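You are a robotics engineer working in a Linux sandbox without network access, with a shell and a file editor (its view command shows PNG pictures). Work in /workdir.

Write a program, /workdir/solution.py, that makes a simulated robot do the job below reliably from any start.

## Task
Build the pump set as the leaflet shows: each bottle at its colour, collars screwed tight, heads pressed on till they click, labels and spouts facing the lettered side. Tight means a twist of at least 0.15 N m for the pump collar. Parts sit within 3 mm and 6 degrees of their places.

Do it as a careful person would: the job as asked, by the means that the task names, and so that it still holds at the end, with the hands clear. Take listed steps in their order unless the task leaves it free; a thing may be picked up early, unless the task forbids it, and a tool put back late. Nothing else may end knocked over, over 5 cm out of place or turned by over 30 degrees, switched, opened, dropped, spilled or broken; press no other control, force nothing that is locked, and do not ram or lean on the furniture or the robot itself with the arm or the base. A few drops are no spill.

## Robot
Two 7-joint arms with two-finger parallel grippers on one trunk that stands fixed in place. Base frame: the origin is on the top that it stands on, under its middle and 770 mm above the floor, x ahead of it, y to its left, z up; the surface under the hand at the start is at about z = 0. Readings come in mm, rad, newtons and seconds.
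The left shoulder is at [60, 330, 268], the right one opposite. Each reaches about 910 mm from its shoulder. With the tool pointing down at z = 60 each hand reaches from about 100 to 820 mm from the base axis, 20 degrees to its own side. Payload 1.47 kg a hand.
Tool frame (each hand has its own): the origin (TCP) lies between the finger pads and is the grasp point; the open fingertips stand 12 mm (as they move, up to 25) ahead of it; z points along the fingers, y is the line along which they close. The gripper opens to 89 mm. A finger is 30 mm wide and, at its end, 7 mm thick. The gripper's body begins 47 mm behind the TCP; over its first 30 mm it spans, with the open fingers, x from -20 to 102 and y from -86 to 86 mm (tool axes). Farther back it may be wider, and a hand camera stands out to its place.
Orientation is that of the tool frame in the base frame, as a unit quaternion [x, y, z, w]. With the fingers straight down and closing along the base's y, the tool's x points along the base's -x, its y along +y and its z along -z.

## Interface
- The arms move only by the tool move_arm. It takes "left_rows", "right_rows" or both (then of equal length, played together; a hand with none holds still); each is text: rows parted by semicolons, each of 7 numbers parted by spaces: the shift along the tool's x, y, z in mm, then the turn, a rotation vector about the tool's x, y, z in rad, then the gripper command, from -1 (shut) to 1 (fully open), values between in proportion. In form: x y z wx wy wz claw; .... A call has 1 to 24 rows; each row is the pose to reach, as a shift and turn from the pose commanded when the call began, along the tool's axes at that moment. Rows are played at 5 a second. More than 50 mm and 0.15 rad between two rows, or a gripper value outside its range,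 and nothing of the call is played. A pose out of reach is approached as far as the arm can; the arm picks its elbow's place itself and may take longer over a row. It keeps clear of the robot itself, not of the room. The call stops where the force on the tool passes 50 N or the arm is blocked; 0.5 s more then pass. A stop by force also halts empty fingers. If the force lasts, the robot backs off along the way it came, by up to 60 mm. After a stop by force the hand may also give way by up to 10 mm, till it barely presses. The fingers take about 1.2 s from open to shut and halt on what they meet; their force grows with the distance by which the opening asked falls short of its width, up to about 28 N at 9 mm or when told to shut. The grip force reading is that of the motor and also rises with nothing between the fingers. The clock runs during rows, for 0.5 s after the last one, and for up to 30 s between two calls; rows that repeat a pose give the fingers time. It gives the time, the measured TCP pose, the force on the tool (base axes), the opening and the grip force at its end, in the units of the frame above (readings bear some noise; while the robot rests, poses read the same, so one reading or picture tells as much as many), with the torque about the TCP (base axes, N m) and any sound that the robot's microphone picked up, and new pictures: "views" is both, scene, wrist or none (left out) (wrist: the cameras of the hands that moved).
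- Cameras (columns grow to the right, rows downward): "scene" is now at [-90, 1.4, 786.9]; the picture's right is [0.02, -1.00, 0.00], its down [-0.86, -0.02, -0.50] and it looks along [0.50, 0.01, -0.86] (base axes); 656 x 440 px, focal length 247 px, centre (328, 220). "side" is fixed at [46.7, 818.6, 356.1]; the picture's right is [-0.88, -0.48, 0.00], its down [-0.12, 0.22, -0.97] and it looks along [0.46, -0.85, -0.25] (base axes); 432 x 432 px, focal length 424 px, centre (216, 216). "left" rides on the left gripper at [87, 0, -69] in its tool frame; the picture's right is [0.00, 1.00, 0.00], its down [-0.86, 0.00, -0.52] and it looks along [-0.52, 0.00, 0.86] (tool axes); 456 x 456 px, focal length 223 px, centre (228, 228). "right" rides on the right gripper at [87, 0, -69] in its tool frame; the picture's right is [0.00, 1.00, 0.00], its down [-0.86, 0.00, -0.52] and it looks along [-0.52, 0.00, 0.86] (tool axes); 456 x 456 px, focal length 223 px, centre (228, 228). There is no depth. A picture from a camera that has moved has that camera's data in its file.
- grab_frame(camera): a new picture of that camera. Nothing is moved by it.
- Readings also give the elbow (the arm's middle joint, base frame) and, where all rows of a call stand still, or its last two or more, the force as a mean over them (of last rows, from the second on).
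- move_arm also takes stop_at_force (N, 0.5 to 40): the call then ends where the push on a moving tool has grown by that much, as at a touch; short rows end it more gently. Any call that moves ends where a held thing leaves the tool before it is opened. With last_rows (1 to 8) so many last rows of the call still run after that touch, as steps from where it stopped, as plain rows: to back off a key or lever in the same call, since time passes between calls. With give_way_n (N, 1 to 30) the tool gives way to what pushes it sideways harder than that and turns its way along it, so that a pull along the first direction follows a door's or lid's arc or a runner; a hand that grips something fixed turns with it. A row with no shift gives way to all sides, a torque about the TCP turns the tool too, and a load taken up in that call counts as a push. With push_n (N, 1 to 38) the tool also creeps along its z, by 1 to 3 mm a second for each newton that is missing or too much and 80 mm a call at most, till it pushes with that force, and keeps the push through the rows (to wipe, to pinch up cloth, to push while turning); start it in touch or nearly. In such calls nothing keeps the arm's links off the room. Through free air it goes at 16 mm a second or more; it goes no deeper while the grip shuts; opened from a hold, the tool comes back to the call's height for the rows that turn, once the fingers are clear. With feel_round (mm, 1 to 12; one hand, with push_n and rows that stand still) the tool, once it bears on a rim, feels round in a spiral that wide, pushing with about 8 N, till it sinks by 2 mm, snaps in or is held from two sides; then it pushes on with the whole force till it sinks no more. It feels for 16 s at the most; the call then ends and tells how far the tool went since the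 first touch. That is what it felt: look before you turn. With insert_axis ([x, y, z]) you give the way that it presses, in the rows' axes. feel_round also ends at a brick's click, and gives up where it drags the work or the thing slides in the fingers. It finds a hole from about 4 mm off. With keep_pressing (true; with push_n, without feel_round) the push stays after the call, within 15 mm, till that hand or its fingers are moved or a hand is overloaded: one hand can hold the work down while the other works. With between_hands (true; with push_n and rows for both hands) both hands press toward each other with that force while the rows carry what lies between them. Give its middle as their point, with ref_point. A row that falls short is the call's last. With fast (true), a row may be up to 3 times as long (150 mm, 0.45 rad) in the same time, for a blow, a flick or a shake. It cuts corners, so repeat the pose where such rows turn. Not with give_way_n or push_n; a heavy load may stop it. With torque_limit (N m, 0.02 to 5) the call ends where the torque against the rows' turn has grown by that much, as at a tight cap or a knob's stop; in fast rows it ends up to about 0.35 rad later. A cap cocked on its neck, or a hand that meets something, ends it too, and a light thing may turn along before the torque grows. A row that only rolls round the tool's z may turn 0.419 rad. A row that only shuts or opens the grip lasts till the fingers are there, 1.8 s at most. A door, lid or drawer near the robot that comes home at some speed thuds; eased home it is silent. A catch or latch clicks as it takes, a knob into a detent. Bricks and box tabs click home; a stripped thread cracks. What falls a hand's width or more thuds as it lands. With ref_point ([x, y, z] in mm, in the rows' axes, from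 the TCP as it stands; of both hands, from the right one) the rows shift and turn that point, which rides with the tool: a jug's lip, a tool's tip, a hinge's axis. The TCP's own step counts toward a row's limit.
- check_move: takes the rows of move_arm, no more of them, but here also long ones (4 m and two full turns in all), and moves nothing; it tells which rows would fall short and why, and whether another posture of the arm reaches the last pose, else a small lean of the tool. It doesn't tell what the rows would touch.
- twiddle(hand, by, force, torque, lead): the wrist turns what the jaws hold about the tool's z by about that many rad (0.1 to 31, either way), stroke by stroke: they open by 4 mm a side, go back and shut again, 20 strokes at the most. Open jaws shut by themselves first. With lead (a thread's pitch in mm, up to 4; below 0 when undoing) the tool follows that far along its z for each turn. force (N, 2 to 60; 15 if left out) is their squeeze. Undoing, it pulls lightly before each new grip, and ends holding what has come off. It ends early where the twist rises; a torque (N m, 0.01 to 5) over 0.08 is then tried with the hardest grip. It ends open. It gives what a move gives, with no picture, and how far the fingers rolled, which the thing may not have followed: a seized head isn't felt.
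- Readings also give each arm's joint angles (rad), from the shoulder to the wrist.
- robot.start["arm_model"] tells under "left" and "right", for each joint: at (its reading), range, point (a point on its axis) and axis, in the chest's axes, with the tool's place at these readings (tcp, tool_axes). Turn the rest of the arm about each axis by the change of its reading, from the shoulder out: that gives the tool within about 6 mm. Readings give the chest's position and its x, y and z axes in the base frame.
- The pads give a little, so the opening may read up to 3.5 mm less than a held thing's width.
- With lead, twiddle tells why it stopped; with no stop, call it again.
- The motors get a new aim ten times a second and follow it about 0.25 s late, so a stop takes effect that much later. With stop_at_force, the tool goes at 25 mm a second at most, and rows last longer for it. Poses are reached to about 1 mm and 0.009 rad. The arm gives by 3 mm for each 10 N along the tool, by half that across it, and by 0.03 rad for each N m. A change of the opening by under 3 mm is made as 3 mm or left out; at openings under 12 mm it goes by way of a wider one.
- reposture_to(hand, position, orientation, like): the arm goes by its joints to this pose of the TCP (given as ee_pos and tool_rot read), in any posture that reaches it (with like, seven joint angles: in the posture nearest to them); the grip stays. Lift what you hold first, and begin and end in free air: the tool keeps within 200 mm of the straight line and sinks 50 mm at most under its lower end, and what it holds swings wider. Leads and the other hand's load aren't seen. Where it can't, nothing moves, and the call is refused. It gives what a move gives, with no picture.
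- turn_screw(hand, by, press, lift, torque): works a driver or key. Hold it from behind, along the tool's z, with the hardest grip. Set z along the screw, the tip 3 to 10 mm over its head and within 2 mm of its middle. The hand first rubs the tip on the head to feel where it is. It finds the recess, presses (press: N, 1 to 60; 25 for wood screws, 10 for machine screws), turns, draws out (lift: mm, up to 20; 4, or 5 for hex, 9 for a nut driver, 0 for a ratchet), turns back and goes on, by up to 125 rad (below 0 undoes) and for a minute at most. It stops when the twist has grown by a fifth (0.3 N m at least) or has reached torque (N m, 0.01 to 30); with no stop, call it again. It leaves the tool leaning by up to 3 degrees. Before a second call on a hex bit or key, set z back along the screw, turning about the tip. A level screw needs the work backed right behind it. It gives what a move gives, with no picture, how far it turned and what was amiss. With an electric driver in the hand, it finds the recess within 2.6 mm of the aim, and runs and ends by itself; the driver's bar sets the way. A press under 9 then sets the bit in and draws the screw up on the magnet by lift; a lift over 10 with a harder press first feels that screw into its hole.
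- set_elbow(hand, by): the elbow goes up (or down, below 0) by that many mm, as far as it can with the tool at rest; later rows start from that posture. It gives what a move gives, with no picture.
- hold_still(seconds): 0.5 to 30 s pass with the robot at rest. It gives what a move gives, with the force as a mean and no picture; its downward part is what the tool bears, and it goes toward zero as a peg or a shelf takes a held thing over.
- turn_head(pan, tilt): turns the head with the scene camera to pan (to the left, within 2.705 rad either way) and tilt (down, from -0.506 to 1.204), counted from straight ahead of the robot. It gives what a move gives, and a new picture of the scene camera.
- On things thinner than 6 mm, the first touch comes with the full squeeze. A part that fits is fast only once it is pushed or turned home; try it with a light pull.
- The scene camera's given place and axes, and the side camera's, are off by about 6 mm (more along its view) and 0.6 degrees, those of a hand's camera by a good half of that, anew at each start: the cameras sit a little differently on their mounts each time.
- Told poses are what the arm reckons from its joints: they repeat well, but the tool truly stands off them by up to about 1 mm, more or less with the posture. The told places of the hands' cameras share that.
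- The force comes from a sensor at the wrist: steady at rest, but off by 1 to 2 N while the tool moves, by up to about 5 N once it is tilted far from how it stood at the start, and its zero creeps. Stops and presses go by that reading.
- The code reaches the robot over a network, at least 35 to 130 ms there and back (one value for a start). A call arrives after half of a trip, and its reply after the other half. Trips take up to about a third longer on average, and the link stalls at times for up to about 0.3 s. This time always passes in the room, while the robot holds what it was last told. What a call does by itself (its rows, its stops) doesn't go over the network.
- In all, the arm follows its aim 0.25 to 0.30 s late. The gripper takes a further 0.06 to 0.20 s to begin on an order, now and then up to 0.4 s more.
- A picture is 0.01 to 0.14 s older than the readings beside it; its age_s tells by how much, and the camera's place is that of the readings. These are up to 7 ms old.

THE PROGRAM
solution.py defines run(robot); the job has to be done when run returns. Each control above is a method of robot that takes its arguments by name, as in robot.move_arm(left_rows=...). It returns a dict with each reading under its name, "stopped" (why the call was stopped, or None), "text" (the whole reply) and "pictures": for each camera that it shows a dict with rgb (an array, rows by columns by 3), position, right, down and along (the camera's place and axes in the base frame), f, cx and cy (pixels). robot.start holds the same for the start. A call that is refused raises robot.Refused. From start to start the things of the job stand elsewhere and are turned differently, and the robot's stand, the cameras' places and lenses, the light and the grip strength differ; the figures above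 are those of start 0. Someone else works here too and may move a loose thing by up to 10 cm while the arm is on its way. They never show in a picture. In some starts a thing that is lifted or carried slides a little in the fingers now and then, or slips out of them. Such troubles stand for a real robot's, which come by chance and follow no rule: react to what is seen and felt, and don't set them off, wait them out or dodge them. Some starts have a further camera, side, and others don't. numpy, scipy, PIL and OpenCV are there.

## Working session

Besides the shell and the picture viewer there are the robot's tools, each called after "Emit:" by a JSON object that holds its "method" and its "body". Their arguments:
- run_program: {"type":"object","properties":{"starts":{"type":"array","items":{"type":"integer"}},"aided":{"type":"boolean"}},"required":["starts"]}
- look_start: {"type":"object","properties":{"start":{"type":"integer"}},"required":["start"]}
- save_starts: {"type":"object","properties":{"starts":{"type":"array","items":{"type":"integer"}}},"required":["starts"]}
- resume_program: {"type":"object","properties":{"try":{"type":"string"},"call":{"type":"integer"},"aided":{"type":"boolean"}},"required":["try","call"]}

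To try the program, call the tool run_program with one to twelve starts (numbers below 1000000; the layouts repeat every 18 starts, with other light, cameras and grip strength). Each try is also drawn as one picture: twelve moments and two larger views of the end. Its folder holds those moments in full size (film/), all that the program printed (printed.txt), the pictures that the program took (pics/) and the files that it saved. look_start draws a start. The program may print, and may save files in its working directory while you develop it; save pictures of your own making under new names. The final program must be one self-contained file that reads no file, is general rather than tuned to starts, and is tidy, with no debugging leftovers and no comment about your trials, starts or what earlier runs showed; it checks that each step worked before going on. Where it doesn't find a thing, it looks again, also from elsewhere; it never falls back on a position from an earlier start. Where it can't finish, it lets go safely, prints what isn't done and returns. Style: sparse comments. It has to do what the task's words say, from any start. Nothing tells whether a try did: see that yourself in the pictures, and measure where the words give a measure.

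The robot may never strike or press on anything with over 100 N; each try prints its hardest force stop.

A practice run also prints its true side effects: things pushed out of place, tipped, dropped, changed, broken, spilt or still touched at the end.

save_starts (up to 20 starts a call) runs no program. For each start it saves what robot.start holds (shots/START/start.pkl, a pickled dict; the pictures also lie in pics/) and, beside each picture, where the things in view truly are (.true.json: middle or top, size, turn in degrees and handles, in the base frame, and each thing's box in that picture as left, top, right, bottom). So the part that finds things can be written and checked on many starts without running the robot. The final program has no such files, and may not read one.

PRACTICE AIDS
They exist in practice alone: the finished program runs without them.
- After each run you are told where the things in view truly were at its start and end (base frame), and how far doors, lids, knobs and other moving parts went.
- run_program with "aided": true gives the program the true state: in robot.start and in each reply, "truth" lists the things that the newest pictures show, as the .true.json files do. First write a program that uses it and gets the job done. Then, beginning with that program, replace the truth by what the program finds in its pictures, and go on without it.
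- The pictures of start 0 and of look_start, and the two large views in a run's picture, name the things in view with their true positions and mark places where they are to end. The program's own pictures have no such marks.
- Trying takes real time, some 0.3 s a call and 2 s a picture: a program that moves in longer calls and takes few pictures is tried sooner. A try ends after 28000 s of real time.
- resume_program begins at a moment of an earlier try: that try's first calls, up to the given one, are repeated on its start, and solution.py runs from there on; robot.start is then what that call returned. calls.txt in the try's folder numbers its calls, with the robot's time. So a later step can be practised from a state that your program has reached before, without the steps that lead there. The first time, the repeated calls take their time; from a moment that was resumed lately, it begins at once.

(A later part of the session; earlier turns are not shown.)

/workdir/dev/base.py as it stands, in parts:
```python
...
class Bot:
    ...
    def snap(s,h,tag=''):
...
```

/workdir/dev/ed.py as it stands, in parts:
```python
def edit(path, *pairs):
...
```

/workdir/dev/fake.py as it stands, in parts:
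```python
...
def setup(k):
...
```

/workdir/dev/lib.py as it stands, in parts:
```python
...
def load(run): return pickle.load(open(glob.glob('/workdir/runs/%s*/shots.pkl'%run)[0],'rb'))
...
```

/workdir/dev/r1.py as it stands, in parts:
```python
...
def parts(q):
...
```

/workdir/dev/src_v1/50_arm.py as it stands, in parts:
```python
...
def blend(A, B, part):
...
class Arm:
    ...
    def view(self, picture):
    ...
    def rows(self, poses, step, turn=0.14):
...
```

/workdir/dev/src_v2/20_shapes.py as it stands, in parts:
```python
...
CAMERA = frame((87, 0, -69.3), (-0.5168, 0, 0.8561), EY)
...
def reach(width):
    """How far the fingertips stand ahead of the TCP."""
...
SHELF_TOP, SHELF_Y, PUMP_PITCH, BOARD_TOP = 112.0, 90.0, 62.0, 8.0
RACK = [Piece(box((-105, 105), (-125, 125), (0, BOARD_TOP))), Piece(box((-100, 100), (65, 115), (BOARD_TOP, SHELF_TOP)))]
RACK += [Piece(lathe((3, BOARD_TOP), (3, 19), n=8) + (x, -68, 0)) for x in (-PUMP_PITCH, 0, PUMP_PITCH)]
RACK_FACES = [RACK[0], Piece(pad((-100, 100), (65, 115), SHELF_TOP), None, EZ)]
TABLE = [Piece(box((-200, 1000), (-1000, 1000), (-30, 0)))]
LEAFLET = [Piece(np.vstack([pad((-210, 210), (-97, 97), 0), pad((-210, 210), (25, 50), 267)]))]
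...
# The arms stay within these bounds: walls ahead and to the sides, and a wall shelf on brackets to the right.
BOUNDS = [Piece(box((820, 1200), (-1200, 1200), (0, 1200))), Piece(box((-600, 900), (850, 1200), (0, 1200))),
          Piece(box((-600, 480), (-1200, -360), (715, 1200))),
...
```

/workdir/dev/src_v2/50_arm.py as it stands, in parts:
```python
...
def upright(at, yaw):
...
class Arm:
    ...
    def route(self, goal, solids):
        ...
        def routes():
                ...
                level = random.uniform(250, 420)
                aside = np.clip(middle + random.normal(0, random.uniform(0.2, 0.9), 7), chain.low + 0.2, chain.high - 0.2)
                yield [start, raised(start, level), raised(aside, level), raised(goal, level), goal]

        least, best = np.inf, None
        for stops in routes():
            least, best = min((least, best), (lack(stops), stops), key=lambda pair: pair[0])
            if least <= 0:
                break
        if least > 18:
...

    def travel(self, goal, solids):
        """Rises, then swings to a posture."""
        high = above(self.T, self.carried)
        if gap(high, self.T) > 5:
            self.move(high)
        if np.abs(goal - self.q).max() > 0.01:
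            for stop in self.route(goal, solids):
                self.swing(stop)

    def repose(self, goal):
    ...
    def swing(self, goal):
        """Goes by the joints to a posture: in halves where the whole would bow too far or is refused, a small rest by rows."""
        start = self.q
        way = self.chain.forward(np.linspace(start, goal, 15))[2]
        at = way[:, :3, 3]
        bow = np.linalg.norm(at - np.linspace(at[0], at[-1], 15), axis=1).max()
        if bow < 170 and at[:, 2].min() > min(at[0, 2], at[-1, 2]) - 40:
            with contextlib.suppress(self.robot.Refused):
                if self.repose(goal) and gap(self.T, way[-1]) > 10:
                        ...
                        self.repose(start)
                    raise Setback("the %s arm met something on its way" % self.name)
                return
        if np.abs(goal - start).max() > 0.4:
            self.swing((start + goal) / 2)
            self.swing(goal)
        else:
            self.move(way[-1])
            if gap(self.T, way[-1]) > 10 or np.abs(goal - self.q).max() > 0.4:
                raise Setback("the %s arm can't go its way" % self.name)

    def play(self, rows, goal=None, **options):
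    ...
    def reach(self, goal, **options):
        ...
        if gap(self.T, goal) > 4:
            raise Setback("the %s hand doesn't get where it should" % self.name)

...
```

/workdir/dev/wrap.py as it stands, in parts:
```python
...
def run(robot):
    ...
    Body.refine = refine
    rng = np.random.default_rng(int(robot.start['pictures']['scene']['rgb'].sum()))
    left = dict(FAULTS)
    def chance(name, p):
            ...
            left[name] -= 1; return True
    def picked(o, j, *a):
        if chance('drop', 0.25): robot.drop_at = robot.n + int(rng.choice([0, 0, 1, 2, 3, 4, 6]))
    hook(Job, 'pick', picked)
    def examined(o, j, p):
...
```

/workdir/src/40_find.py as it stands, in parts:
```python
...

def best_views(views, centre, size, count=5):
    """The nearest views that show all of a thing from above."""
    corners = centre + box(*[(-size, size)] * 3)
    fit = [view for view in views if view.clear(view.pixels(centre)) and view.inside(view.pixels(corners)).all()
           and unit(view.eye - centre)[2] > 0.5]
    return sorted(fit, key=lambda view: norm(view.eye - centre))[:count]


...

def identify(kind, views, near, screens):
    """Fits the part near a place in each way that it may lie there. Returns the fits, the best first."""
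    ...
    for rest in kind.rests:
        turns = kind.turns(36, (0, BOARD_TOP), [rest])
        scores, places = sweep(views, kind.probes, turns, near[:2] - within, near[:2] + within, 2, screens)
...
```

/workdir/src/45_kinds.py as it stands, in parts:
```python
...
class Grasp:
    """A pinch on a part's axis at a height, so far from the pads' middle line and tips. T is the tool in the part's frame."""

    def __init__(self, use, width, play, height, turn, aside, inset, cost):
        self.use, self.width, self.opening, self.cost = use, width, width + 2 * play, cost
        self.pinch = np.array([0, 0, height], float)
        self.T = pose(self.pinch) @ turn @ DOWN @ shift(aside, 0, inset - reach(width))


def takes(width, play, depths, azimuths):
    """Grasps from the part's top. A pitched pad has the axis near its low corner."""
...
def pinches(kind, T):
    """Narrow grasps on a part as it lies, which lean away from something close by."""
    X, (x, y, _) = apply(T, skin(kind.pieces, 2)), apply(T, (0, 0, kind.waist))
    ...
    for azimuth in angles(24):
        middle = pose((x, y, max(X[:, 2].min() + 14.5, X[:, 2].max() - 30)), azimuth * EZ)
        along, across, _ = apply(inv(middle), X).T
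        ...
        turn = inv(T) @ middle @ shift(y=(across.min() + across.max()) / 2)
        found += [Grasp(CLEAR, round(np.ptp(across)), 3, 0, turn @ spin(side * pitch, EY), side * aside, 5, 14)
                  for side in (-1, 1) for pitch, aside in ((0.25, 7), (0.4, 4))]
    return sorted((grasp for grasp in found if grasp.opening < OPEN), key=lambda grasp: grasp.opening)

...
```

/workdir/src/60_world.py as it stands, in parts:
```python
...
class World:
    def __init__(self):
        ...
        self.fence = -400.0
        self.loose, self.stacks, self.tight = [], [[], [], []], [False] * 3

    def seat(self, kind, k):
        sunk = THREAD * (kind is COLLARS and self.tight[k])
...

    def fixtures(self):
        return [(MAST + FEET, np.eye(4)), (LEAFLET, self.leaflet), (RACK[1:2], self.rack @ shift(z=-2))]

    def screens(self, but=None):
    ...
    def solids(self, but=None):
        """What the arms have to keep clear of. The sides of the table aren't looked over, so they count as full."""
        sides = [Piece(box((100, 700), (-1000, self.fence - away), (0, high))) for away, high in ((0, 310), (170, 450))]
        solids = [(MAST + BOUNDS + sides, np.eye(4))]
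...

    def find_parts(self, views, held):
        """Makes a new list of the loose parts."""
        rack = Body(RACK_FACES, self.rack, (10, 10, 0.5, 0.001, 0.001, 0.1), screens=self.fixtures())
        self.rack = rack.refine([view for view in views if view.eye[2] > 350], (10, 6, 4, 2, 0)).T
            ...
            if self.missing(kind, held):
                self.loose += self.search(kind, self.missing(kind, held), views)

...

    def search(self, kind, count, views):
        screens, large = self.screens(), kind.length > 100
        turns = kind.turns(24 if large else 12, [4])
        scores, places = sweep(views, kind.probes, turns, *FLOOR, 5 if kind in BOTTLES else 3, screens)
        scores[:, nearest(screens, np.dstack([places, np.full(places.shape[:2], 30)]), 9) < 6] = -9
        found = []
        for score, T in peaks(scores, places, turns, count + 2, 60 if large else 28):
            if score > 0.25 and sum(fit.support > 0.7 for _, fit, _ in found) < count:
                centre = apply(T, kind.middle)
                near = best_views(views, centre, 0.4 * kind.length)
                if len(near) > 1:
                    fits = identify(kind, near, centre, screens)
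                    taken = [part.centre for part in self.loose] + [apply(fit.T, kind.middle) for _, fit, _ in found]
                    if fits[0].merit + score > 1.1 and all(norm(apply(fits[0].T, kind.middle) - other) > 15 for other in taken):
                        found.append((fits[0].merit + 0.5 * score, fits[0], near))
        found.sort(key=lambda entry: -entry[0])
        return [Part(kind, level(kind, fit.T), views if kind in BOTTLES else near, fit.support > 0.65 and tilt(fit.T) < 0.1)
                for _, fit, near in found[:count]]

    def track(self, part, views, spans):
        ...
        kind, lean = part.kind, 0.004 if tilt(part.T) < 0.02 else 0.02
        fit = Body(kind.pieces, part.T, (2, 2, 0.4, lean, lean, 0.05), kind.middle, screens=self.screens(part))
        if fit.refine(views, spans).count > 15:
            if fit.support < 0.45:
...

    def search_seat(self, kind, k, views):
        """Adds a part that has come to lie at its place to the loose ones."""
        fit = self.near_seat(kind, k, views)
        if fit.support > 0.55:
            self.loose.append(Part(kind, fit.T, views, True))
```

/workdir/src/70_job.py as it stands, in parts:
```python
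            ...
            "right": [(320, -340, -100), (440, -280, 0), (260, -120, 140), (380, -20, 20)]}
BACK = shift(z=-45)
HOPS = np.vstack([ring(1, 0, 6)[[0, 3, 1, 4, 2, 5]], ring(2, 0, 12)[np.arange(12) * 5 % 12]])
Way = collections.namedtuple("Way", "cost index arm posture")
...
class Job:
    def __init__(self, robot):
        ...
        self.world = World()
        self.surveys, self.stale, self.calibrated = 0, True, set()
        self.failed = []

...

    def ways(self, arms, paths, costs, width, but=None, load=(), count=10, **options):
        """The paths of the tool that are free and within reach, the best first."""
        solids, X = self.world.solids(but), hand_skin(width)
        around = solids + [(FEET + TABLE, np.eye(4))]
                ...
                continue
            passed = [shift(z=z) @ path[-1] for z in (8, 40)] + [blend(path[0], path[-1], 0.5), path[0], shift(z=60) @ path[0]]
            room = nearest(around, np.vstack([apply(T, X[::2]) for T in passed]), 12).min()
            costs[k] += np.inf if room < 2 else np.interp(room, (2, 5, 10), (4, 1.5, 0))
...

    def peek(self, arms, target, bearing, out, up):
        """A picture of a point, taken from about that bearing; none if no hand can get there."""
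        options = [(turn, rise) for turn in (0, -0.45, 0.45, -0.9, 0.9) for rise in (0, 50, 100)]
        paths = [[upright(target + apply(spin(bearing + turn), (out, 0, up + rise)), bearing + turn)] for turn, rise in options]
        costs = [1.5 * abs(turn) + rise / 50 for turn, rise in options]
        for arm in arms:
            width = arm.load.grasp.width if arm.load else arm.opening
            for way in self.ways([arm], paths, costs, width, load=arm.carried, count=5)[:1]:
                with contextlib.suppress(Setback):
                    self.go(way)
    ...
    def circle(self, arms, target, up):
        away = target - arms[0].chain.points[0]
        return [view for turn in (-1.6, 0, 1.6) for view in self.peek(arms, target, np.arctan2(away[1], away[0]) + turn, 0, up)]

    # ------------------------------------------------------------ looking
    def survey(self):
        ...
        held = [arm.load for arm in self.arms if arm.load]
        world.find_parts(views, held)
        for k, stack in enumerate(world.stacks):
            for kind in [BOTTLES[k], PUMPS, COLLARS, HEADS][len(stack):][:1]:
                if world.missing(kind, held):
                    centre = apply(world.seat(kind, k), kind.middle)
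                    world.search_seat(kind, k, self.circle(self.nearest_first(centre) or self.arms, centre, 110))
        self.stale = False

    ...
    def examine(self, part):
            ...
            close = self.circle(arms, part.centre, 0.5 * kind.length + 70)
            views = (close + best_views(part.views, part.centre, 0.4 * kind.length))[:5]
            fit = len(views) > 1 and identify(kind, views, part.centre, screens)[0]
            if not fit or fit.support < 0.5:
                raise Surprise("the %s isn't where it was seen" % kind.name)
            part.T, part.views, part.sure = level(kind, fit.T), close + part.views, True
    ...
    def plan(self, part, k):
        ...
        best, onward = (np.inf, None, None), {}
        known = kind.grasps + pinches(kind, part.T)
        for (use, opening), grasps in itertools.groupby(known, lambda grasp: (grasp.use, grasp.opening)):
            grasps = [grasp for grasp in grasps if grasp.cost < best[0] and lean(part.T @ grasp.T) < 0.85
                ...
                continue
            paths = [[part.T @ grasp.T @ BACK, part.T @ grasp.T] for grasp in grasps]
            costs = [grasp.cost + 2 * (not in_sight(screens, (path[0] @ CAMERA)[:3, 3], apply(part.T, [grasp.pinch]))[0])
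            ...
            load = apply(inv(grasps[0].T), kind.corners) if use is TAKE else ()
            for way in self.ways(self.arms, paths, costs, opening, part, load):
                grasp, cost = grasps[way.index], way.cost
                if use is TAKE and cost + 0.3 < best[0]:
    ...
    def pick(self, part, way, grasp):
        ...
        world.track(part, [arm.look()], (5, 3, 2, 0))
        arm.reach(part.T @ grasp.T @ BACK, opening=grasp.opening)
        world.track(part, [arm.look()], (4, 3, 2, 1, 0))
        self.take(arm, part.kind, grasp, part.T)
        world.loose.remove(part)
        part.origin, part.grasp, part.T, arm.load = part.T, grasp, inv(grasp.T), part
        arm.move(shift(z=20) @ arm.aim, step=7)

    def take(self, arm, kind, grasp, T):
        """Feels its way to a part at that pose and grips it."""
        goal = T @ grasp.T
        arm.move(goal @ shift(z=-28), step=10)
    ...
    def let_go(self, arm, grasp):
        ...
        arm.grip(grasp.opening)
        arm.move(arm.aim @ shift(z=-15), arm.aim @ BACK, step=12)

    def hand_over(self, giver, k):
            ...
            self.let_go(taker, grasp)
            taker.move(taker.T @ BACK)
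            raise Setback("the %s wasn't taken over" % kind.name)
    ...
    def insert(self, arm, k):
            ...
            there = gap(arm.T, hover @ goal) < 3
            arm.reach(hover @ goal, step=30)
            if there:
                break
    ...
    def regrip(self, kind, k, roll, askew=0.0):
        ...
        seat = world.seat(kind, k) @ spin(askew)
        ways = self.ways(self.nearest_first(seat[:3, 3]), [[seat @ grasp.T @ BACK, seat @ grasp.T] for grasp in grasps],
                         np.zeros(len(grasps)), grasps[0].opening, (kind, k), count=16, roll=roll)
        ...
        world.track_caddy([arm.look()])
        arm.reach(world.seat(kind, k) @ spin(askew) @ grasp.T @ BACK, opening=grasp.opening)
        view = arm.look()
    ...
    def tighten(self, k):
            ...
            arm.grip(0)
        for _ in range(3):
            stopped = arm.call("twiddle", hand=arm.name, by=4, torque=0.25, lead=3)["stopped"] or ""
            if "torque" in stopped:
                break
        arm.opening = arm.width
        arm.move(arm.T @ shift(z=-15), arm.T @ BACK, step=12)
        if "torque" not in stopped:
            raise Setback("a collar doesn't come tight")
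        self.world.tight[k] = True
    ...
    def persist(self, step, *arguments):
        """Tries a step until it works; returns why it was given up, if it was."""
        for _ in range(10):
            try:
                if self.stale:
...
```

```bash
cd /workdir; ls dev | tr '\n' ' '; cat dev/lib.py; sed -n '/development\|^# =====/,$p' solution.py | head -60; tail -30 solution.py; ls runs/030_start67; cat dev/g2.py
```

```text
a.png a0.png a1.png b.png base.py c.png c1.py c1.txt c2.py c2.txt c3.txt c4.txt cache_0.pkl cache_1.pkl cache_10.pkl cache_11.pkl cache_12.pkl cache_13.pkl cache_14.pkl cache_15.pkl cache_16.pkl cache_17.pkl cache_2.pkl cache_3.pkl cache_4.pkl cache_5.pkl cache_6.pkl cache_7.pkl cache_8.pkl cache_9.pkl cal1.py cal2.py cal3.py clear_res.pkl col1.py col2.py d1.py d2.py d3.py d4.py d5.py d6.py d7.py e1.py e2.py e3.py e4.py e5.py e6.py e7.py e8.py e9.py ed.py f1.txt f2.txt fake.py fing.py g1.py g2.py h1.py h2.py h2a.txt h2b.txt kin1.py l1.py l1_0.pkl l1_1.pkl l2.py l3.py lib.py list.py list2.py loads.pkl loads2.pkl m0.png m1.png m2.png m2.py mkloads.py mkloads2.py mont.py o1.txt o2.txt p1.py r1.py r2.py rect.py sh1.py sh2.py sh3.py sh4.py sh5.py shfit.py show.py src_v1 src_v2 t1.py t2.py t3.py t4.py t5.py t6.py t7.py v1.py v2.py v3.py v4.py v5.py v6.py v7.py v8.py v9.py w1.py world_0.pkl world_1.pkl world_10.pkl world_11.pkl world_12.pkl world_13.pkl world_14.pkl world_15.pkl world_16.pkl world_17.pkl world_2.pkl world_3.pkl world_4.pkl world_5.pkl world_6.pkl world_7.pkl world_8.pkl world_9.pkl wrap.py x_clear.py x_hop.py xl.py xlib.py import glob,pickle,sys,json,time
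for _f in sorted(glob.glob('/workdir/src/*.py')): exec(compile(open(_f).read(),_f,'exec'))
sys.path.insert(0,'/workdir/dev')
from show import sheet
def camT(p):
    return frame(p['position'],p['along'],p['right'])
def draw(view,bodies,scale=3,crop=None,span=1.5):
    im=cv2.resize(view.rgb.astype('u1'),None,fx=scale,fy=scale,interpolation=cv2.INTER_CUBIC)
    allp=[]
    for body in bodies:
        P,n,t=body.outline(view)
        if not len(P): continue
        at=view.pixels(apply(body.seen_from(view),P)); o,s=find_edges(view,at,n,t,span); allp.append(at)
        for a,oo,ss in zip(at,o,s):
            cv2.circle(im,tuple(np.round(((a+.5)*scale-.5)*16).astype(int)),14,(0,255,0) if ss>10 and abs(oo)<.9 else (255,0,255),-1,cv2.LINE_AA,4)
    if crop is not None:
        c=np.vstack(allp).mean(0) if allp else view.centre
        M=np.float32([[1,0,crop*scale/2-c[0]*scale],[0,1,crop*scale/2-c[1]*scale]]).round()
        im=cv2.warpAffine(im,M,(int(crop*scale),)*2)
    return im
def load(run): return pickle.load(open(glob.glob('/workdir/runs/%s*/shots.pkl'%run)[0],'rb'))
def mkview(s,mount):
    st=s['state']; n=s['cam']
    carrier=frame(s['position'],s['along'],s['right'])@inv(CAMERA); carrier[:3,3]=st[n+'_ee_pos']
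    return View(s,mount,carrier,st[n+'_grip_width'])
def truthT(t):
    off={'pump caddy':(0,0,20),'pump collar':(0,0,10),'pump head':(0,-13.5,11.2),'dip tube pump':(0,0,-31),'pump parts rack':(0,0,56),'leaflet':(0,0,133),'bottle board':(0,0,4)}.get(t['name'],(0,0,56))
    return pose(t['centre'],(0,0,np.radians(t['yaw'])))@pose(-np.array(off,float))
def tget(s,n): return [truthT(t) for t in s['truth'] if t['name']==n]
def fmt(T): return '%s yaw %.1f tilt %.1f'%(T[:3,3].round(1),np.degrees(heading(T)),np.degrees(tilt(T)))
np.set_printoptions(suppress=True,linewidth=160)
RUNS=sorted(glob.glob('/workdir/runs/01[56]_start*'),key=lambda r:int(r.split('start')[1]))
def loadrun(r): return pickle.load(open(r+'/shots.pkl','rb')),pickle.load(open(r+'/known.pkl','rb'))
    job = Job(robot)
    steps = list(job.steps())
    try:
        while steps:
            reason = job.persist(*steps[0][1:])
            if reason:
                print("Gave up: %s." % reason)
                break
            steps.pop(0)
    finally:
        job.finish()
    print("Not done: %s." % "; ".join(step[0] for step in steps) if steps else "The pump set is built.")

def run(robot):
    import pickle
    state = dict(robot.start)
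    R = Arm(robot, 'right', state); L = Arm(robot, 'left', state); R.other = L; L.other = R
    L.repose(L.rest)
    out = []
    def go(T):
        seeds = np.array([(a, -0.3, 0, 2.2, j5, j6, j7) for a in (-1, 0, 1) for j7 in (-2, 0, 2) for j5, j6 in ((0, 1.2), (1.4, 1), (-1.4, 1))], float)
        q, miss = R.chain.solve(seeds, np.array([T] * len(seeds)), 60, tidy=0.5)
        k = np.argmin(miss + np.abs(q - R.q).max(1) - R.chain.margin(q) * 2 + abs(q[:, 2])); print(q[k].round(1), miss[k].round(), R.room(q[k][None], World().solids(), 88, L.q, aloft=True))
        R.swing(q[k])
    for at, p in (((450, -100, 400), 0), ((450, -200, 450), 0.8), ((520, -330, 430), 0.8), ((480, -100, 520), 0.8)):
        try:
            go(upright(at, 1.2) @ spin(-p, EY)); out.append(robot.grab_frame(camera='right')['pictures']['right'])
        except Exception as e: print(e)
    out.append(robot.turn_head(pan=-1.3, tilt=0.3)['pictures']['scene'])
    pickle.dump(out, open('o.pkl', 'wb'))
calls.txt
film
film.png
o.pkl
pics
printed.txt
solution.py
from fake import *
r,j=setup(11); w=j.world
for kind in (COLLARS,HEADS):
  for d in (0.5,4,10,20):
    out=[]
    for a in (angles(1) if kind is COLLARS else (0,1.57,-1.2,.7)):
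      for x in (-60,0,70):
        R=17 if kind is COLLARS else 12.3
        T=w.rack@shift(x,65-R-d,8)@spin(a); p=Part(kind,T,[],True); w.loose=[p]; t=time.time()
        way,g=j.plan(p,0); out.append('%s%.0f'%(g.use[3:6],way.cost) if way else '-')
    print(kind.name,d,out,flush=True)
```

```bash
cd /workdir; cp -r src dev/src_v3; cd dev; cat ed.py; python3 - <<'EOF'
from ed import edit
edit('src/20_shapes.py',
('''RACK = [Piece(box((-105, 105), (-125, 125), (0, BOARD_TOP))), Piece(box((-100, 100), (65, 115), (BOARD_TOP, SHELF_TOP)))]
RACK += [Piece(lathe((3, BOARD_TOP), (3, 19), n=8) + (x, -68, 0)) for x in (-PUMP_PITCH, 0, PUMP_PITCH)]
RACK_FACES = [RACK[0], Piece(pad((-100, 100), (65, 115), SHELF_TOP), None, EZ)]
''','''BOARD = Piece(box((-105, 105), (-125, 125), (0, BOARD_TOP)))
SHELF = [Piece(box(xs, (65, 115), (low, SHELF_TOP))) for xs, low in (((-100, 100), 104), ((-100, -92), 0), ((92, 100), 0))]
PEGS = [Piece(lathe((3, BOARD_TOP), (3, 19), n=8) + (x, -68, 0)) for x in (-PUMP_PITCH, 0, PUMP_PITCH)]
RACK, RACK_FACES = [BOARD] + SHELF + PEGS, [BOARD, Piece(pad((-100, 100), (65, 115), SHELF_TOP), None, EZ)]
'''),
('box((820, 1200), (-1200, 1200), (0, 1200))','box((740, 1200), (-1200, 1200), (0, 1200))'))
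edit('src/45_kinds.py',
('''    """A pinch on a part's axis at a height, so far from the pads' middle line and tips. T is the tool in the part's frame."""

    def __init__(self, use, width, play, height, turn, aside, inset, cost):
        self.use, self.width, self.opening, self.cost = use, width, width + 2 * play, cost
''','''    """A pinch on a part's axis at a height, so far from the pads' middle line and tips.

    T is the tool in the part's frame, and back the step from there to where the approach begins.
    """

    def __init__(self, use, width, play, height, turn, aside, inset, cost, standoff=45):
        self.use, self.width, self.opening, self.cost = use, width, width + 2 * play, cost
        self.back = shift(z=-standoff)
'''),
('''    """Narrow grasps on a part as it lies, which lean away from something close by."""''',
 '''    """Narrow grasps on a part as it lies, which lean away from something beside or above it."""'''),
('''max(X[:, 2].min() + 14.5, X[:, 2].max() - 30)), azimuth * EZ)''','''max(X[:, 2].min() + 2.5, X[:, 2].max() - 40)), azimuth * EZ)'''),
('''        found += [Grasp(CLEAR, round(np.ptp(across)), 3, 0, turn @ spin(side * pitch, EY), side * aside, 5, 14)
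                  for side in (-1, 1) for pitch, aside in ((0.25, 7), (0.4, 4))]
''','''        found += [Grasp(CLEAR, round(np.ptp(across)), 3, 0, turn @ shift(side * corner) @ spin(side * pitch, EY),
                        -16 * side, 0, 14 + 0.1 * corner * pitch, 45 + 80 * pitch)
                  for side in (-1, 1) for pitch, corner in ((0.25, 22), (0.4, 16), (0.6, 6), (0.8, 0), (0.8, 9))]
'''))
edit('src/40_find.py',
('def identify(kind, views, near, screens):','def identify(kind, views, near, screens, floors):'),
('kind.turns(36, (0, BOARD_TOP), [rest])','kind.turns(36, floors, [rest])'),
('''def best_views(views, centre, size, count=5):
    """The nearest views that show all of a thing from above."""
    corners = centre + box(*[(-size, size)] * 3)
    fit = [view for view in views if view.clear(view.pixels(centre)) and view.inside(view.pixels(corners)).all()
           and unit(view.eye - centre)[2] > 0.5]
    return sorted(fit, key=lambda view: norm(view.eye - centre))[:count]
''','''def hidden_share(screens, eye, centre):
    return 1 - in_sight(screens, eye, centre + box((-10, 0, 10), (-10, 0, 10), (0, 8))).mean()


def best_views(views, centre, size, screens=()):
    """The nearest views that show all of a thing from above."""
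    corners = centre + box(*[(-size, size)] * 3)
    fit = [view for view in views if view.clear(view.pixels(centre)) and view.inside(view.pixels(corners)).all()
           and unit(view.eye - centre)[2] > 0.5 and hidden_share(screens, view.eye, centre) < 0.5]
    return sorted(fit, key=lambda view: norm(view.eye - centre))[:5]
'''))
edit('src/50_arm.py',
('''                aside = np.clip(middle + random.normal(0, random.uniform(0.2, 0.9), 7), chain.low + 0.2, chain.high - 0.2)
''','''                aside = np.clip(middle + random.normal(0, random.uniform(0.2, 0.9), 7), chain.low + 0.35, chain.high - 0.35)
                aside[1] = max(aside[1], -1.0)
'''),
('''        for stops in routes():
            least, best = min((least, best), (lack(stops), stops), key=lambda pair: pair[0])
            if least <= 0:
''','''        for tried, stops in enumerate(routes()):
            least, best = min((least, best), (lack(stops), stops), key=lambda pair: pair[0])
            if least <= (0 if tried < 6 else 8):
'''),
('''        high = above(self.T, self.carried)
        if gap(high, self.T) > 5:
            self.move(high)
        if np.abs(goal - self.q).max() > 0.01:
            for stop in self.route(goal, solids):
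                self.swing(stop)
''','''        for _ in range(3):
            high = above(self.T, self.carried)
            if gap(high, self.T) > 5:
                self.move(high)
            if np.abs(goal - self.q).max() < 0.01 or all(self.swing(stop) for stop in self.route(goal, solids)):
                return
        raise Setback("the %s arm can't go its way" % self.name)
'''),
('''        """Goes by the joints to a posture: in halves where the whole would bow too far or is refused, a small rest by rows."""
        start = self.q
''','''        """Goes by the joints to a posture, and tells whether it got there.

        A swing that is wide, bows too far or is refused is made in halves, and a small rest by rows.
        """
        start = self.q
'''),
('''        if bow < 170 and at[:, 2].min() > min(at[0, 2], at[-1, 2]) - 40:
''','''        if np.abs(goal - start)[:6].max() < 1.3 and bow < 170 and at[:, 2].min() > min(at[0, 2], at[-1, 2]) - 40:
'''),
('''                    raise Setback("the %s arm met something on its way" % self.name)
                return
        if np.abs(goal - start).max() > 0.4:
            self.swing((start + goal) / 2)
            self.swing(goal)
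        else:
            self.move(way[-1])
            if gap(self.T, way[-1]) > 10 or np.abs(goal - self.q).max() > 0.4:
                raise Setback("the %s arm can't go its way" % self.name)
''','''                    raise Setback("the %s arm met something on its way" % self.name)
                return np.abs(goal - self.q).max() < 0.3
        if np.abs(goal - start).max() > 0.4:
            return self.swing((start + goal) / 2) and self.swing(goal)
        self.move(way[-1])
        return gap(self.T, way[-1]) < 10 and np.abs(goal - self.q).max() < 0.4
'''),
('''            raise Setback("the %s hand doesn't get where it should" % self.name)''','''            raise Surprise("the %s hand doesn't get where it should" % self.name)'''))
edit('src/60_world.py',
('''        self.loose, self.stacks, self.tight = [], [[], [], []], [False] * 3
''','''        self.loose, self.stacks, self.tight = [], [[], [], []], [False] * 3
        self.refuted = []  # kinds and places where a closer look found nothing
'''),
('''    def fixtures(self):
        return [(MAST + FEET, np.eye(4)), (LEAFLET, self.leaflet), (RACK[1:2], self.rack @ shift(z=-2))]
''','''    def due(self):
        """The next part to go in and the number of its bottle, if any is left."""
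        k = int(np.argmin([len(stack) for stack in self.stacks]))
        return [(kind, k) for kind in [BOTTLES[k], PUMPS, COLLARS, HEADS][len(self.stacks[k]):][:1]]

    def over_caddy(self, X):
        return nearest([(CADDY[:1], self.caddy)], X * (1, 1, 0) + EZ, 9) < 5

    def floors(self, point):
        return (BOTTLES[0].level, CADDY_TOP) if self.over_caddy(point) else (0, BOARD_TOP)

    def roofed(self, part):
        """Whether the shelf keeps a part from being lifted straight up."""
        X = apply(part.T, part.kind.corners)
        return X[:, 2].max() < SHELF_TOP and nearest([(SHELF, self.rack)], X * (1, 1, 0) + SHELF_TOP * EZ, 9).min() < 3

    def fixtures(self):
        return [(MAST + FEET, np.eye(4)), (LEAFLET, self.leaflet), (SHELF, self.rack @ shift(z=-2))]
'''),
('((0, 310), (170, 450))','((0, 310), (170, 465))'),
('''    def find_parts(self, views, held):
        """Makes a new list of the loose parts."""
''','''    def find_parts(self, views, held, anywhere):
        """Makes a new list of the loose parts; anywhere, they are also sought on the caddy."""
'''),
('self.search(kind, self.missing(kind, held), views)','self.search(kind, self.missing(kind, held), views, anywhere)'),
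('''    def search(self, kind, count, views):
        screens, large = self.screens(), kind.length > 100
        turns = kind.turns(24 if large else 12, [4])
        scores, places = sweep(views, kind.probes, turns, *FLOOR, 5 if kind in BOTTLES else 3, screens)
        scores[:, nearest(screens, np.dstack([places, np.full(places.shape[:2], 30)]), 9) < 6] = -9
        found = []
        for score, T in peaks(scores, places, turns, count + 2, 60 if large else 28):
            if score > 0.25 and sum(fit.support > 0.7 for _, fit, _ in found) < count:
                centre = apply(T, kind.middle)
                near = best_views(views, centre, 0.4 * kind.length)
                if len(near) > 1:
                    fits = identify(kind, near, centre, screens)
                    taken = [part.centre for part in self.loose] + [apply(fit.T, kind.middle) for _, fit, _ in found]
                    if fits[0].merit + score > 1.1 and all(norm(apply(fits[0].T, kind.middle) - other) > 15 for other in taken):
                        found.append((fits[0].merit + 0.5 * score, fits[0], near))
        found.sort(key=lambda entry: -entry[0])
        return [Part(kind, level(kind, fit.T), views if kind in BOTTLES else near, fit.support > 0.65 and tilt(fit.T) < 0.1)
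                for _, fit, near in found[:count]]
''','''    def sightings(self, kind, count, views, on_caddy):
        """The scores and centres of what looks most like such a part."""
        screens, large = self.screens(), kind.length > 100
        floors = self.floors(self.caddy[:3, 3]) if on_caddy else [BOARD_TOP / 2]
        area = (self.caddy[:2, 3] - 120, self.caddy[:2, 3] + 120) if on_caddy else FLOOR
        turns = kind.turns(24 if large else 12, floors)
        scores, places = sweep(views, kind.probes, turns, *area, 5 if kind in BOTTLES else 3, screens)
        X = np.dstack([places, np.full(places.shape[:2], floors[-1] + 26)])
        scores[:, (nearest(screens, X, 9) < 6) | (self.over_caddy(X) != on_caddy)] = -9
        return [(score, apply(T, kind.middle)) for score, T in peaks(scores, places, turns, count, 60 if large else 28)
                if score > 0.25]

    def search(self, kind, count, views, anywhere):
        screens, found = self.screens(), []
        refuted = [place for other, place in self.refuted if other is kind]
        sightings = self.sightings(kind, count + 2 + min(len(refuted), 3), views, False)
        for score, centre in sightings + (self.sightings(kind, 2, views, True) if anywhere else []):
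            near = best_views(views, centre, 0.4 * kind.length, self.fixtures())
            if near and sum(sure for _, sure, _ in found) < count:
                fit = identify(kind, near, centre, screens, self.floors(centre))[0]
                part = Part(kind, level(kind, fit.T), views if kind in BOTTLES else near,
                            fit.support > 0.65 and tilt(fit.T) < 0.1 and len(near) > 1)
                doubt = sum(norm(part.centre - place) < 25 for place in refuted) + (len(near) < 2)
                if fit.merit + score > 1.1 and all(norm(part.centre - other.centre) > 15
                                                   for other in self.loose + [entry[2] for entry in found]):
                    found.append((fit.merit + 0.5 * score - 0.4 * doubt, fit.support > 0.7 and not doubt, part))
        return [part for _, _, part in sorted(found, key=lambda entry: -entry[0])[:count]]
'''),
('''        fit = Body(kind.pieces, part.T, (2, 2, 0.4, lean, lean, 0.05), kind.middle, screens=self.screens(part))
''','''        pieces = PUMP_TOP if kind is PUMPS and part.T[2, 3] > SHELF_TOP + 5 else kind.pieces
        fit = Body(pieces, part.T, (2, 2, 0.4, lean, lean, 0.05), kind.middle, screens=self.screens(part))
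'''),
('''    def search_seat(self, kind, k, views):
        """Adds a part that has come to lie at its place to the loose ones."""
        fit = self.near_seat(kind, k, views)
        if fit.support > 0.55:
            self.loose.append(Part(kind, fit.T, views, True))
''','''    def search_seat(self, kind, k, views, held):
        """Takes note of a part that has come to lie in its place or just over it."""
        fit = self.near_seat(kind, k, views)
        if fit.support > (0.55 if self.missing(kind, held) else 0.75):
            self.loose = [part for part in self.loose if part.kind is not kind or gap(part.T, fit.T) > 30]
            if gap(fit.T, self.seat(kind, k)) < 2.5 and tilt(fit.T) < 0.05:
                self.stacks[k].append(kind)
            else:
                self.loose.append(Part(kind, fit.T, views, True))
'''))
edit('src/70_job.py',
('''BACK = shift(z=-45)
''',''),
('''    def ways(self, arms, paths, costs, width, but=None, load=(), count=10, **options):
        """The paths of the tool that are free and within reach, the best first."""
''','''    def ways(self, arms, paths, costs, width, but=None, load=(), count=10, lifts=(8, 45, 90), **options):
        """The paths of the tool that are free and within reach, with room for these lifts at their ends; the best first."""
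'''),
('''            passed = [shift(z=z) @ path[-1] for z in (8, 40)] + [blend(path[0], path[-1], 0.5), path[0], shift(z=60) @ path[0]]
''','''            passed = [shift(z=z) @ path[-1] for z in lifts] + [blend(path[0], path[-1], part) for part in (0.35, 0.7)]
            passed += [shift(z=z) @ path[0] for z in (0, 55)]
'''),
('''    def peek(self, arms, target, bearing, out, up):
        """A picture of a point, taken from about that bearing; none if no hand can get there."""
        options = [(turn, rise) for turn in (0, -0.45, 0.45, -0.9, 0.9) for rise in (0, 50, 100)]
        paths = [[upright(target + apply(spin(bearing + turn), (out, 0, up + rise)), bearing + turn)] for turn, rise in options]
        costs = [1.5 * abs(turn) + rise / 50 for turn, rise in options]
        for arm in arms:
            width = arm.load.grasp.width if arm.load else arm.opening
            for way in self.ways([arm], paths, costs, width, load=arm.carried, count=5)[:1]:
''','''    def peek(self, arms, target, bearing, out, up, screens=()):
        """A picture of a point past the screens, taken from about that bearing; none if no hand can get there."""
        paths, costs = [], []
        for turn, rise, more in itertools.product((0, -0.45, 0.45, -0.9, 0.9), (0, 50, 100), (0, 80) if screens else [0]):
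            T = upright(target + apply(spin(bearing + turn), (out + more, 0, up + rise)), bearing + turn)
            hidden = hidden_share(screens, (T @ CAMERA)[:3, 3], target)
            if hidden < 0.5:
                paths.append([T])
                costs.append(1.5 * abs(turn) + (rise + more) / 50 + 8 * hidden)
        for arm in arms if paths else ():
            width = arm.load.grasp.width if arm.load else arm.opening
            ways = self.ways([arm], paths, costs, width, load=arm.carried, count=5, lifts=())
            for way in [way for way in ways if abs(way.posture[4]) < 2][:1]:
'''),
('''        return [view for turn in (-1.6, 0, 1.6) for view in self.peek(arms, target, np.arctan2(away[1], away[0]) + turn, 0, up)]
''','''        views = []
        for turn in (-1.6, 0, 1.6, 3.1, 2.4, -2.4):
            if len(views) < 3:
                views += self.peek(arms, target, np.arctan2(away[1], away[0]) + turn, 0, up, self.world.fixtures())
        return views
'''),
('''        world.find_parts(views, held)
        for k, stack in enumerate(world.stacks):
            for kind in [BOTTLES[k], PUMPS, COLLARS, HEADS][len(stack):][:1]:
                if world.missing(kind, held):
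                    centre = apply(world.seat(kind, k), kind.middle)
                    world.search_seat(kind, k, self.circle(self.nearest_first(centre) or self.arms, centre, 110))
''','''        world.find_parts(views, held, self.begun)
        for kind, k in world.due() if self.begun else ():
            top = apply(world.seat(kind, k), kind.points)[:, 2].max()
            target = apply(world.caddy, (PITCH * (k - 1), 0, top - 15))
            world.search_seat(kind, k, self.circle(self.nearest_first(target) or self.arms, target, 110), held)
'''),
('''        self.surveys, self.stale, self.calibrated = 0, True, set()
''','''        self.surveys, self.stale, self.begun, self.calibrated = 0, True, False, set()
'''),
('''            views = (close + best_views(part.views, part.centre, 0.4 * kind.length))[:5]
            fit = len(views) > 1 and identify(kind, views, part.centre, screens)[0]
            if not fit or fit.support < 0.5:
''','''            views = (close + best_views(part.views, part.centre, 0.4 * kind.length, world.fixtures()))[:5]
            fit = len(views) > 1 and identify(kind, views, part.centre, screens, world.floors(part.centre))[0]
            if not fit or fit.support < 0.5:
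                world.refuted.append((kind, part.centre))
'''),
('''        known = kind.grasps + pinches(kind, part.T)
''','''        known = ([] if self.world.roofed(part) else kind.grasps) + pinches(kind, part.T)
'''),
('''[[part.T @ grasp.T @ BACK, part.T @ grasp.T] for grasp in grasps]''','''[[part.T @ grasp.T @ grasp.back, part.T @ grasp.T] for grasp in grasps]'''),
('''            for way in self.ways(self.arms, paths, costs, opening, part, load):
''','''            for way in self.ways(self.arms, paths, costs, opening, part, load, lifts=[4] if use is CLEAR else (8, 45, 90)):
'''),
('''arm.reach(part.T @ grasp.T @ BACK, opening=grasp.opening)''','''arm.reach(part.T @ grasp.T @ grasp.back, opening=grasp.opening)'''),
('''        world.loose.remove(part)
        part.origin, part.grasp, part.T, arm.load = part.T, grasp, inv(grasp.T), part
        arm.move(shift(z=20) @ arm.aim, step=7)
''','''        world.loose.remove(part)
        part.origin, part.grasp, part.T, arm.load, self.begun = part.T, grasp, inv(grasp.T), part, True
        if grasp.use is CLEAR:
            arm.move(shift(z=4) @ arm.aim, shift(z=4) @ arm.aim @ grasp.back, step=10)
        else:
            arm.move(shift(z=20) @ arm.aim, step=7)
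'''),
('''arm.move(arm.aim @ shift(z=-15), arm.aim @ BACK, step=12)''','''arm.move(arm.aim @ shift(z=-15), arm.aim @ grasp.back, step=12)'''),
('''taker.move(taker.T @ BACK)''','''taker.move(taker.T @ grasp.back)'''),
('''            arm.reach(hover @ goal, step=30)
''','''            arm.reach(hover @ goal, step=30, stop_at_force=8)
'''),
('''[[seat @ grasp.T @ BACK, seat @ grasp.T] for grasp in grasps]''','''[[seat @ grasp.T @ grasp.back, seat @ grasp.T] for grasp in grasps]'''),
('''spin(askew) @ grasp.T @ BACK''','''spin(askew) @ grasp.T @ grasp.back'''),
('''arm.move(arm.T @ shift(z=-15), arm.T @ BACK, step=12)''','''arm.move(arm.T @ shift(z=-15), arm.T @ grasp.back, step=12)'''),
('''        for _ in range(10):
            try:''','''        for _ in range(14):
            try:'''))
EOF
grep -n BACK ../src/*.py; cat > g2.py <<'EOF'
from fake import *
for lay in (11,6):
 r,j=setup(lay); w=j.world
 for kind in (COLLARS,HEADS):
  for y in (44,52,60,70,80,90,100,110,122):
    out=[]
    for a in (angles(1) if kind is COLLARS else (0,1.57,.7)):
      for x in (-60,0,70):
        T=w.rack@shift(x,y,8)@spin(a); p=Part(kind,T,[],True); w.loose=[p]; t=time.time()
        way,g=j.plan(p,0); out.append('%s%.0f/%.1f'%(g.use[3:6],way.cost,lean(T@g.T)) if way else '-')
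    print(lay,kind.name,y,out,'%.1fs'%(time.time()-t),flush=True)
EOF
export OMP_NUM_THREADS=1 OPENBLAS_NUM_THREADS=1; timeout 550 python3 g2.py
```

```text
def edit(path, *pairs):
    s=open('/workdir/'+path).read()
    for a,b in pairs:
        assert s.count(a)==1,(path,a,s.count(a))
        s=s.replace(a,b)
    open('/workdir/'+path,'w').write(s)
11 collar 44 ['put5/0.3', 'put4/0.5', 'get16/0.8'] 0.7s
11 collar 52 ['get16/0.2', 'get16/0.8', 'get17/0.8'] 0.4s
11 collar 60 ['get19/0.8', 'get16/0.8', 'get17/0.8'] 0.3s
11 collar 70 ['get20/0.8', 'get16/0.8', '-'] 0.3s
11 collar 80 ['-', 'get17/0.8', '-'] 0.3s
11 collar 90 ['-', 'get18/0.8', '-'] 0.3s
11 collar 100 ['-', 'get21/0.8', '-'] 0.3s
11 collar 110 ['get23/0.8', 'get18/0.6', '-'] 0.3s
11 collar 122 ['get17/0.2', 'get16/0.4', '-'] 0.3s
11 head 44 ['put3/0.5', 'put4/0.3', 'put6/0.5', 'get15/0.4', 'get15/0.2', 'get16/0.8', 'put6/0.5', 'put7/0.5', 'get15/0.8'] 1.3s
11 head 52 ['get16/0.2', 'get16/0.2', 'get17/0.8', 'get16/0.2', 'get16/0.8', 'get16/0.8', 'get16/0.2', 'get16/0.2', 'get16/0.8'] 0.8s
11 head 60 ['get17/0.8', 'get16/0.8', 'get17/0.8', 'get17/0.8', 'get16/0.8', 'get16/0.8', 'get17/0.8', 'get16/0.8', 'get17/0.8'] 0.5s
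11 head 70 ['get18/0.8', 'get16/0.8', '-', 'get18/0.8', 'get16/0.8', 'get17/0.8', 'get18/0.8', 'get16/0.8', 'get17/0.8'] 0.5s
11 head 80 ['get18/0.8', 'get17/0.8', '-', 'get18/0.8', 'get17/0.8', 'get17/0.8', 'get18/0.8', 'get17/0.8', 'get19/0.8'] 0.4s
11 head 90 ['-', 'get18/0.8', '-', '-', 'get18/0.8', 'get18/0.8', '-', 'get18/0.8', '-'] 0.3s
11 head 100 ['-', 'get21/0.8', '-', '-', 'get22/0.8', '-', '-', 'get21/0.8', '-'] 0.4s
11 head 110 ['get20/0.6', 'get18/0.6', '-', 'get22/0.6', 'get19/0.6', 'get19/0.6', '-', 'get18/0.6', '-'] 0.3s
11 head 122 ['get17/0.2', 'get16/0.4', '-', 'get18/0.2', 'get16/0.4', 'get16/0.4', 'get17/0.2', 'get16/0.4', '-'] 0.4s
6 collar 44 ['put6/0.2', 'put5/0.5', 'get18/0.4'] 0.8s
6 collar 52 ['get17/0.2', 'get18/0.6', 'get19/0.4'] 0.4s
6 collar 60 ['-', 'get17/0.4', 'get20/0.8'] 0.3s
6 collar 70 ['-', 'get19/0.6', '-'] 0.3s
6 collar 80 ['-', 'get20/0.8', '-'] 0.3s
6 collar 90 ['-', 'get18/0.8', '-'] 0.3s
6 collar 100 ['-', 'get17/0.8', '-'] 0.3s
6 collar 110 ['get19/0.8', 'get17/0.8', '-'] 0.3s
6 collar 122 ['get17/0.8', 'get15/0.4', 'get17/0.8'] 0.3s
6 head 44 ['put4/0.5', 'put5/0.5', 'put6/0.5', 'get16/0.6', 'get17/0.4', 'get17/0.4', 'put7/0.5', 'put7/0.5', 'get17/0.2'] 1.1s
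6 head 52 ['get17/0.2', 'get17/0.4', 'get19/0.4', 'get17/0.2', 'get17/0.4', 'get17/0.4', 'get17/0.2', 'get17/0.4', 'get18/0.4'] 0.8s
6 head 60 ['get19/0.6', 'get17/0.4', 'get19/0.8', 'get20/0.6', 'get18/0.8', 'get18/0.6', 'get20/0.6', 'get17/0.4', 'get19/0.6'] 0.6s
6 head 70 ['get19/0.6', 'get19/0.6', '-', 'get20/0.6', 'get19/0.8', 'get19/0.6', '-', 'get19/0.8', '-'] 0.5s
6 head 80 ['-', 'get20/0.8', '-', '-', 'get23/0.8', '-', '-', 'get20/0.8', '-'] 0.4s
6 head 90 ['-', 'get18/0.8', '-', '-', 'get18/0.8', 'get20/0.8', 'get21/0.8', 'get18/0.8', '-'] 0.3s
6 head 100 ['get18/0.8', 'get17/0.8', '-', 'get19/0.8', 'get17/0.8', 'get17/0.8', 'get18/0.8', 'get17/0.8', 'get21/0.8'] 0.4s
6 head 110 ['get18/0.6', 'get17/0.8', '-', 'get19/0.8', 'get16/0.8', 'get17/0.8', 'get18/0.8', 'get17/0.8', 'get21/0.8'] 0.5s
6 head 122 ['get17/0.6', 'get16/0.4', 'get18/0.8', 'get17/0.8', 'get15/0.6', 'get15/0.6', 'get17/0.2', 'get15/0.4', 'get18/0.8'] 0.4s
```

```bash
cd /workdir; python3 - <<'EOF'
import sys; sys.path.insert(0,'dev')
from ed import edit
edit('dev/wrap.py',
("""    rng = np.random.default_rng(int(robot.start['pictures']['scene']['rgb'].sum()))
""","""    rng = np.random.default_rng(int(sum(p['rgb'].sum() for p in (robot.start.get('pictures') or {}).values())) + FAULTS.get('seed', 0))
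    def reposed(o, arm, goal):
        if np.abs(goal - arm.q).max() > 0.1 and not o: log('   POSTURE off', goal.round(2), (arm.q - goal).round(2))
    hook(Arm, 'repose', reposed)
    def restore(o, j, r):
        w, K = j.world, {k.name: k for k in BOTTLES + [PUMPS, COLLARS, HEADS]}
        w.caddy, w.rack, w.leaflet, w.fence = np.array(SNAP['caddy']), np.array(SNAP['rack']), np.array(SNAP['leaflet']), SNAP['fence']
        w.loose = [Part(K[n], np.array(T), [], False) for n, T, s in SNAP['parts']]
        w.stacks, w.tight = [[K[n] for n in s] for s in SNAP['stacks']], SNAP['tight']
        j.calibrated, j.begun, j.surveys = set(j.arms), True, 1
        for a in j.arms: a.mount.T, a.mount.gains, a.opening = np.array(SNAP['arms'][a.name]['mount']), np.float32(SNAP['arms'][a.name]['gains']), min(a.width, OPEN - 1)
        steps = list(j.steps())[SNAP['step']:][:FAULTS.get('steps', 99)]
        j.steps = lambda: iter(steps)
    if 'SNAP' in globals(): hook(Job, '__init__', restore)
"""),
("""    def picked(o, j, *a):
        if chance('drop', 0.25): robot.drop_at = robot.n + int(rng.choice([0, 0, 1, 2, 3, 4, 6]))
""","""    def picked(o, j, *a):
        if chance('drop', FAULTS.get('p', 0.25)): robot.drop_at = robot.n + int(rng.choice([0, 0, 1, 1, 2, 2, 3, 4, 6]))
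"""))
EOF
cat > dev/snap.py <<'EOF'
import pickle,sys,numpy as np
S=pickle.load(open('/workdir/runs/%s/snaps.pkl'%sys.argv[1],'rb')); n=int(sys.argv[2])
keys=sorted(S); k=max(x for x in keys if x<=n); s=S[k]
lines=[l for l in open('/workdir/runs/%s/log.txt'%sys.argv[1]) if l.startswith('== call')]
s['step']=max(i for i,l in enumerate(lines) if int(l.split()[2])<=n)
def plain(x):
    if isinstance(x,dict): return {k:plain(v) for k,v in x.items() if k!='load'}
    if isinstance(x,(list,tuple)): return [plain(v) for v in x]
    if isinstance(x,(np.ndarray,np.generic)): return x.tolist()
    return x
print('SNAP =',repr(plain(s)))
EOF
cat > mk.sh <<'EOF'
#!/bin/sh
# mk.sh [dev "faults" [RUN CALL]]
cd /workdir
if [ "$1" = dev ]; then { cat src/*.py; echo "FAULTS = dict($2)"; [ -n "$3" ] && python3 dev/snap.py $3 $4; cat dev/wrap.py; } > solution.py; else cat src/*.py > solution.py; fi
python3 -c "import ast;ast.parse(open('solution.py').read())" && wc -l solution.py
EOF
./mk.sh dev "steps=2" 024_start69 488; grep -n "^SNAP =" solution.py | cut -c1-100; sed -n 486,490p runs/024_start69/calls.txt | cut -c1-150
```

```text
1976 solution.py
1839:SNAP = {'caddy': [[-0.9023727643073773, 0.4309563226474615, 0.00020544205223209272, 350.4263709
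486 786.5 s move_arm
487 788.0 s move_arm
488 789.8 s reposture_to
489 791.4 s move_arm
490 792.9 s reposture_to
```

Emit:
{"method": "resume_program", "body": {"try": "024_start69", "call": 488, "aided": true}}

```text
start 69: the program ran to its end; ended at 2047 s after 671 calls; force stops 0; side effects: none; picture: runs/031_start69/film.png
truly, at the start (base frame, mm): pump caddy middle [349.0, 77.0, 20.0], turned -154.0 degrees; teal pump bottle middle [373.0, 325.0, 64.0], turned -176.0 degrees; dip tube pump middle [455.0, -138.0, 81.0], turned -90.0 degrees; purple pump bottle middle [409.0, 195.0, 24.0], turned 136.0 degrees; dip tube pump middle [455.0, -200.0, 81.0], turned -90.0 degrees; orange pump bottle middle [238.0, 329.0, 64.0], turned 45.0 degrees; dip tube pump middle [455.0, -262.0, 81.0], turned -90.0 degrees; pump collar middle [355.0, -120.0, 18.0], turned 165.0 degrees; pump head middle [226.0, -59.0, 9.0], turned -107.0 degrees; pump collar middle [405.0, -241.0, 18.0], turned -156.0 degrees; pump head middle [339.0, -203.0, 19.0], turned 46.0 degrees; pump collar middle [399.0, -295.0, 18.0], turned -90.0 degrees; pump head middle [320.0, -310.0, 11.0], turned 123.0 degrees; pump parts rack middle [365.0, -200.0, 56.0], turned -90.0 degrees; leaflet middle [690.0, 211.0, 133.0], turned -90.0 degrees; bottle board middle [338.0, 332.0, 4.0], turned -99.0 degrees
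truly, at the end (base frame, mm): pump caddy middle [349.0, 77.0, 20.0], turned -154.0 degrees; teal pump bottle middle [416.0, 109.0, 68.0], turned -152.0 degrees; dip tube pump middle [404.0, 230.0, 10.0], turned 167.0 degrees; purple pump bottle middle [349.0, 78.0, 68.0], turned -154.0 degrees; dip tube pump middle [416.0, 110.0, 93.0], turned 178.0 degrees; orange pump bottle middle [526.0, 85.0, 24.0], turned -54.0 degrees; dip tube pump middle [349.0, 78.0, 93.0], turned -64.0 degrees; pump collar middle [416.0, 109.0, 120.0], turned 60.0 degrees; pump head middle [226.0, -59.0, 9.0], turned -107.0 degrees; pump collar middle [349.0, 78.0, 120.0], turned -85.0 degrees; pump head middle [339.0, -203.0, 19.0], turned 46.0 degrees; pump collar middle [187.0, -474.0, 10.0], turned 55.0 degrees; pump head middle [320.0, -310.0, 11.0], turned 123.0 degrees; sand satin eyeshadow palette lid middle [265.0, -634.0, 205.0], turned to -0.0 degrees (shut 0.0, open 115.0); sand satin eyeshadow palette middle [265.0, -634.0, 197.0], turned -90.0 degrees; hair roller middle [250.0, -554.0, 133.0], turned 180.0 degrees
truly, parts that move: sand satin eyeshadow palette lid turns from 0 (shut) to 115 (open) degrees: -0 at the start, -0 to -0 on the way, -0 at the end
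[892] no collar is within reach
[972] no collar is within reach
[1062] the collar isn't where it was seen
[1155] no collar is within reach
[1219] the collar isn't where it was seen
[1314] no collar is within reach
[1405] no collar is within reach
[1500] no collar is within reach
[1572] no collar is within reach
[1670] no collar is within reach
[1762] no collar is within reach
[1852] no collar is within reach
[1950] no collar is within reach
[2038] no collar is within reach
Gave up: no collar is within reach.
Not done: the collar of the orange bottle; tightening the orange bottle's collar.
```

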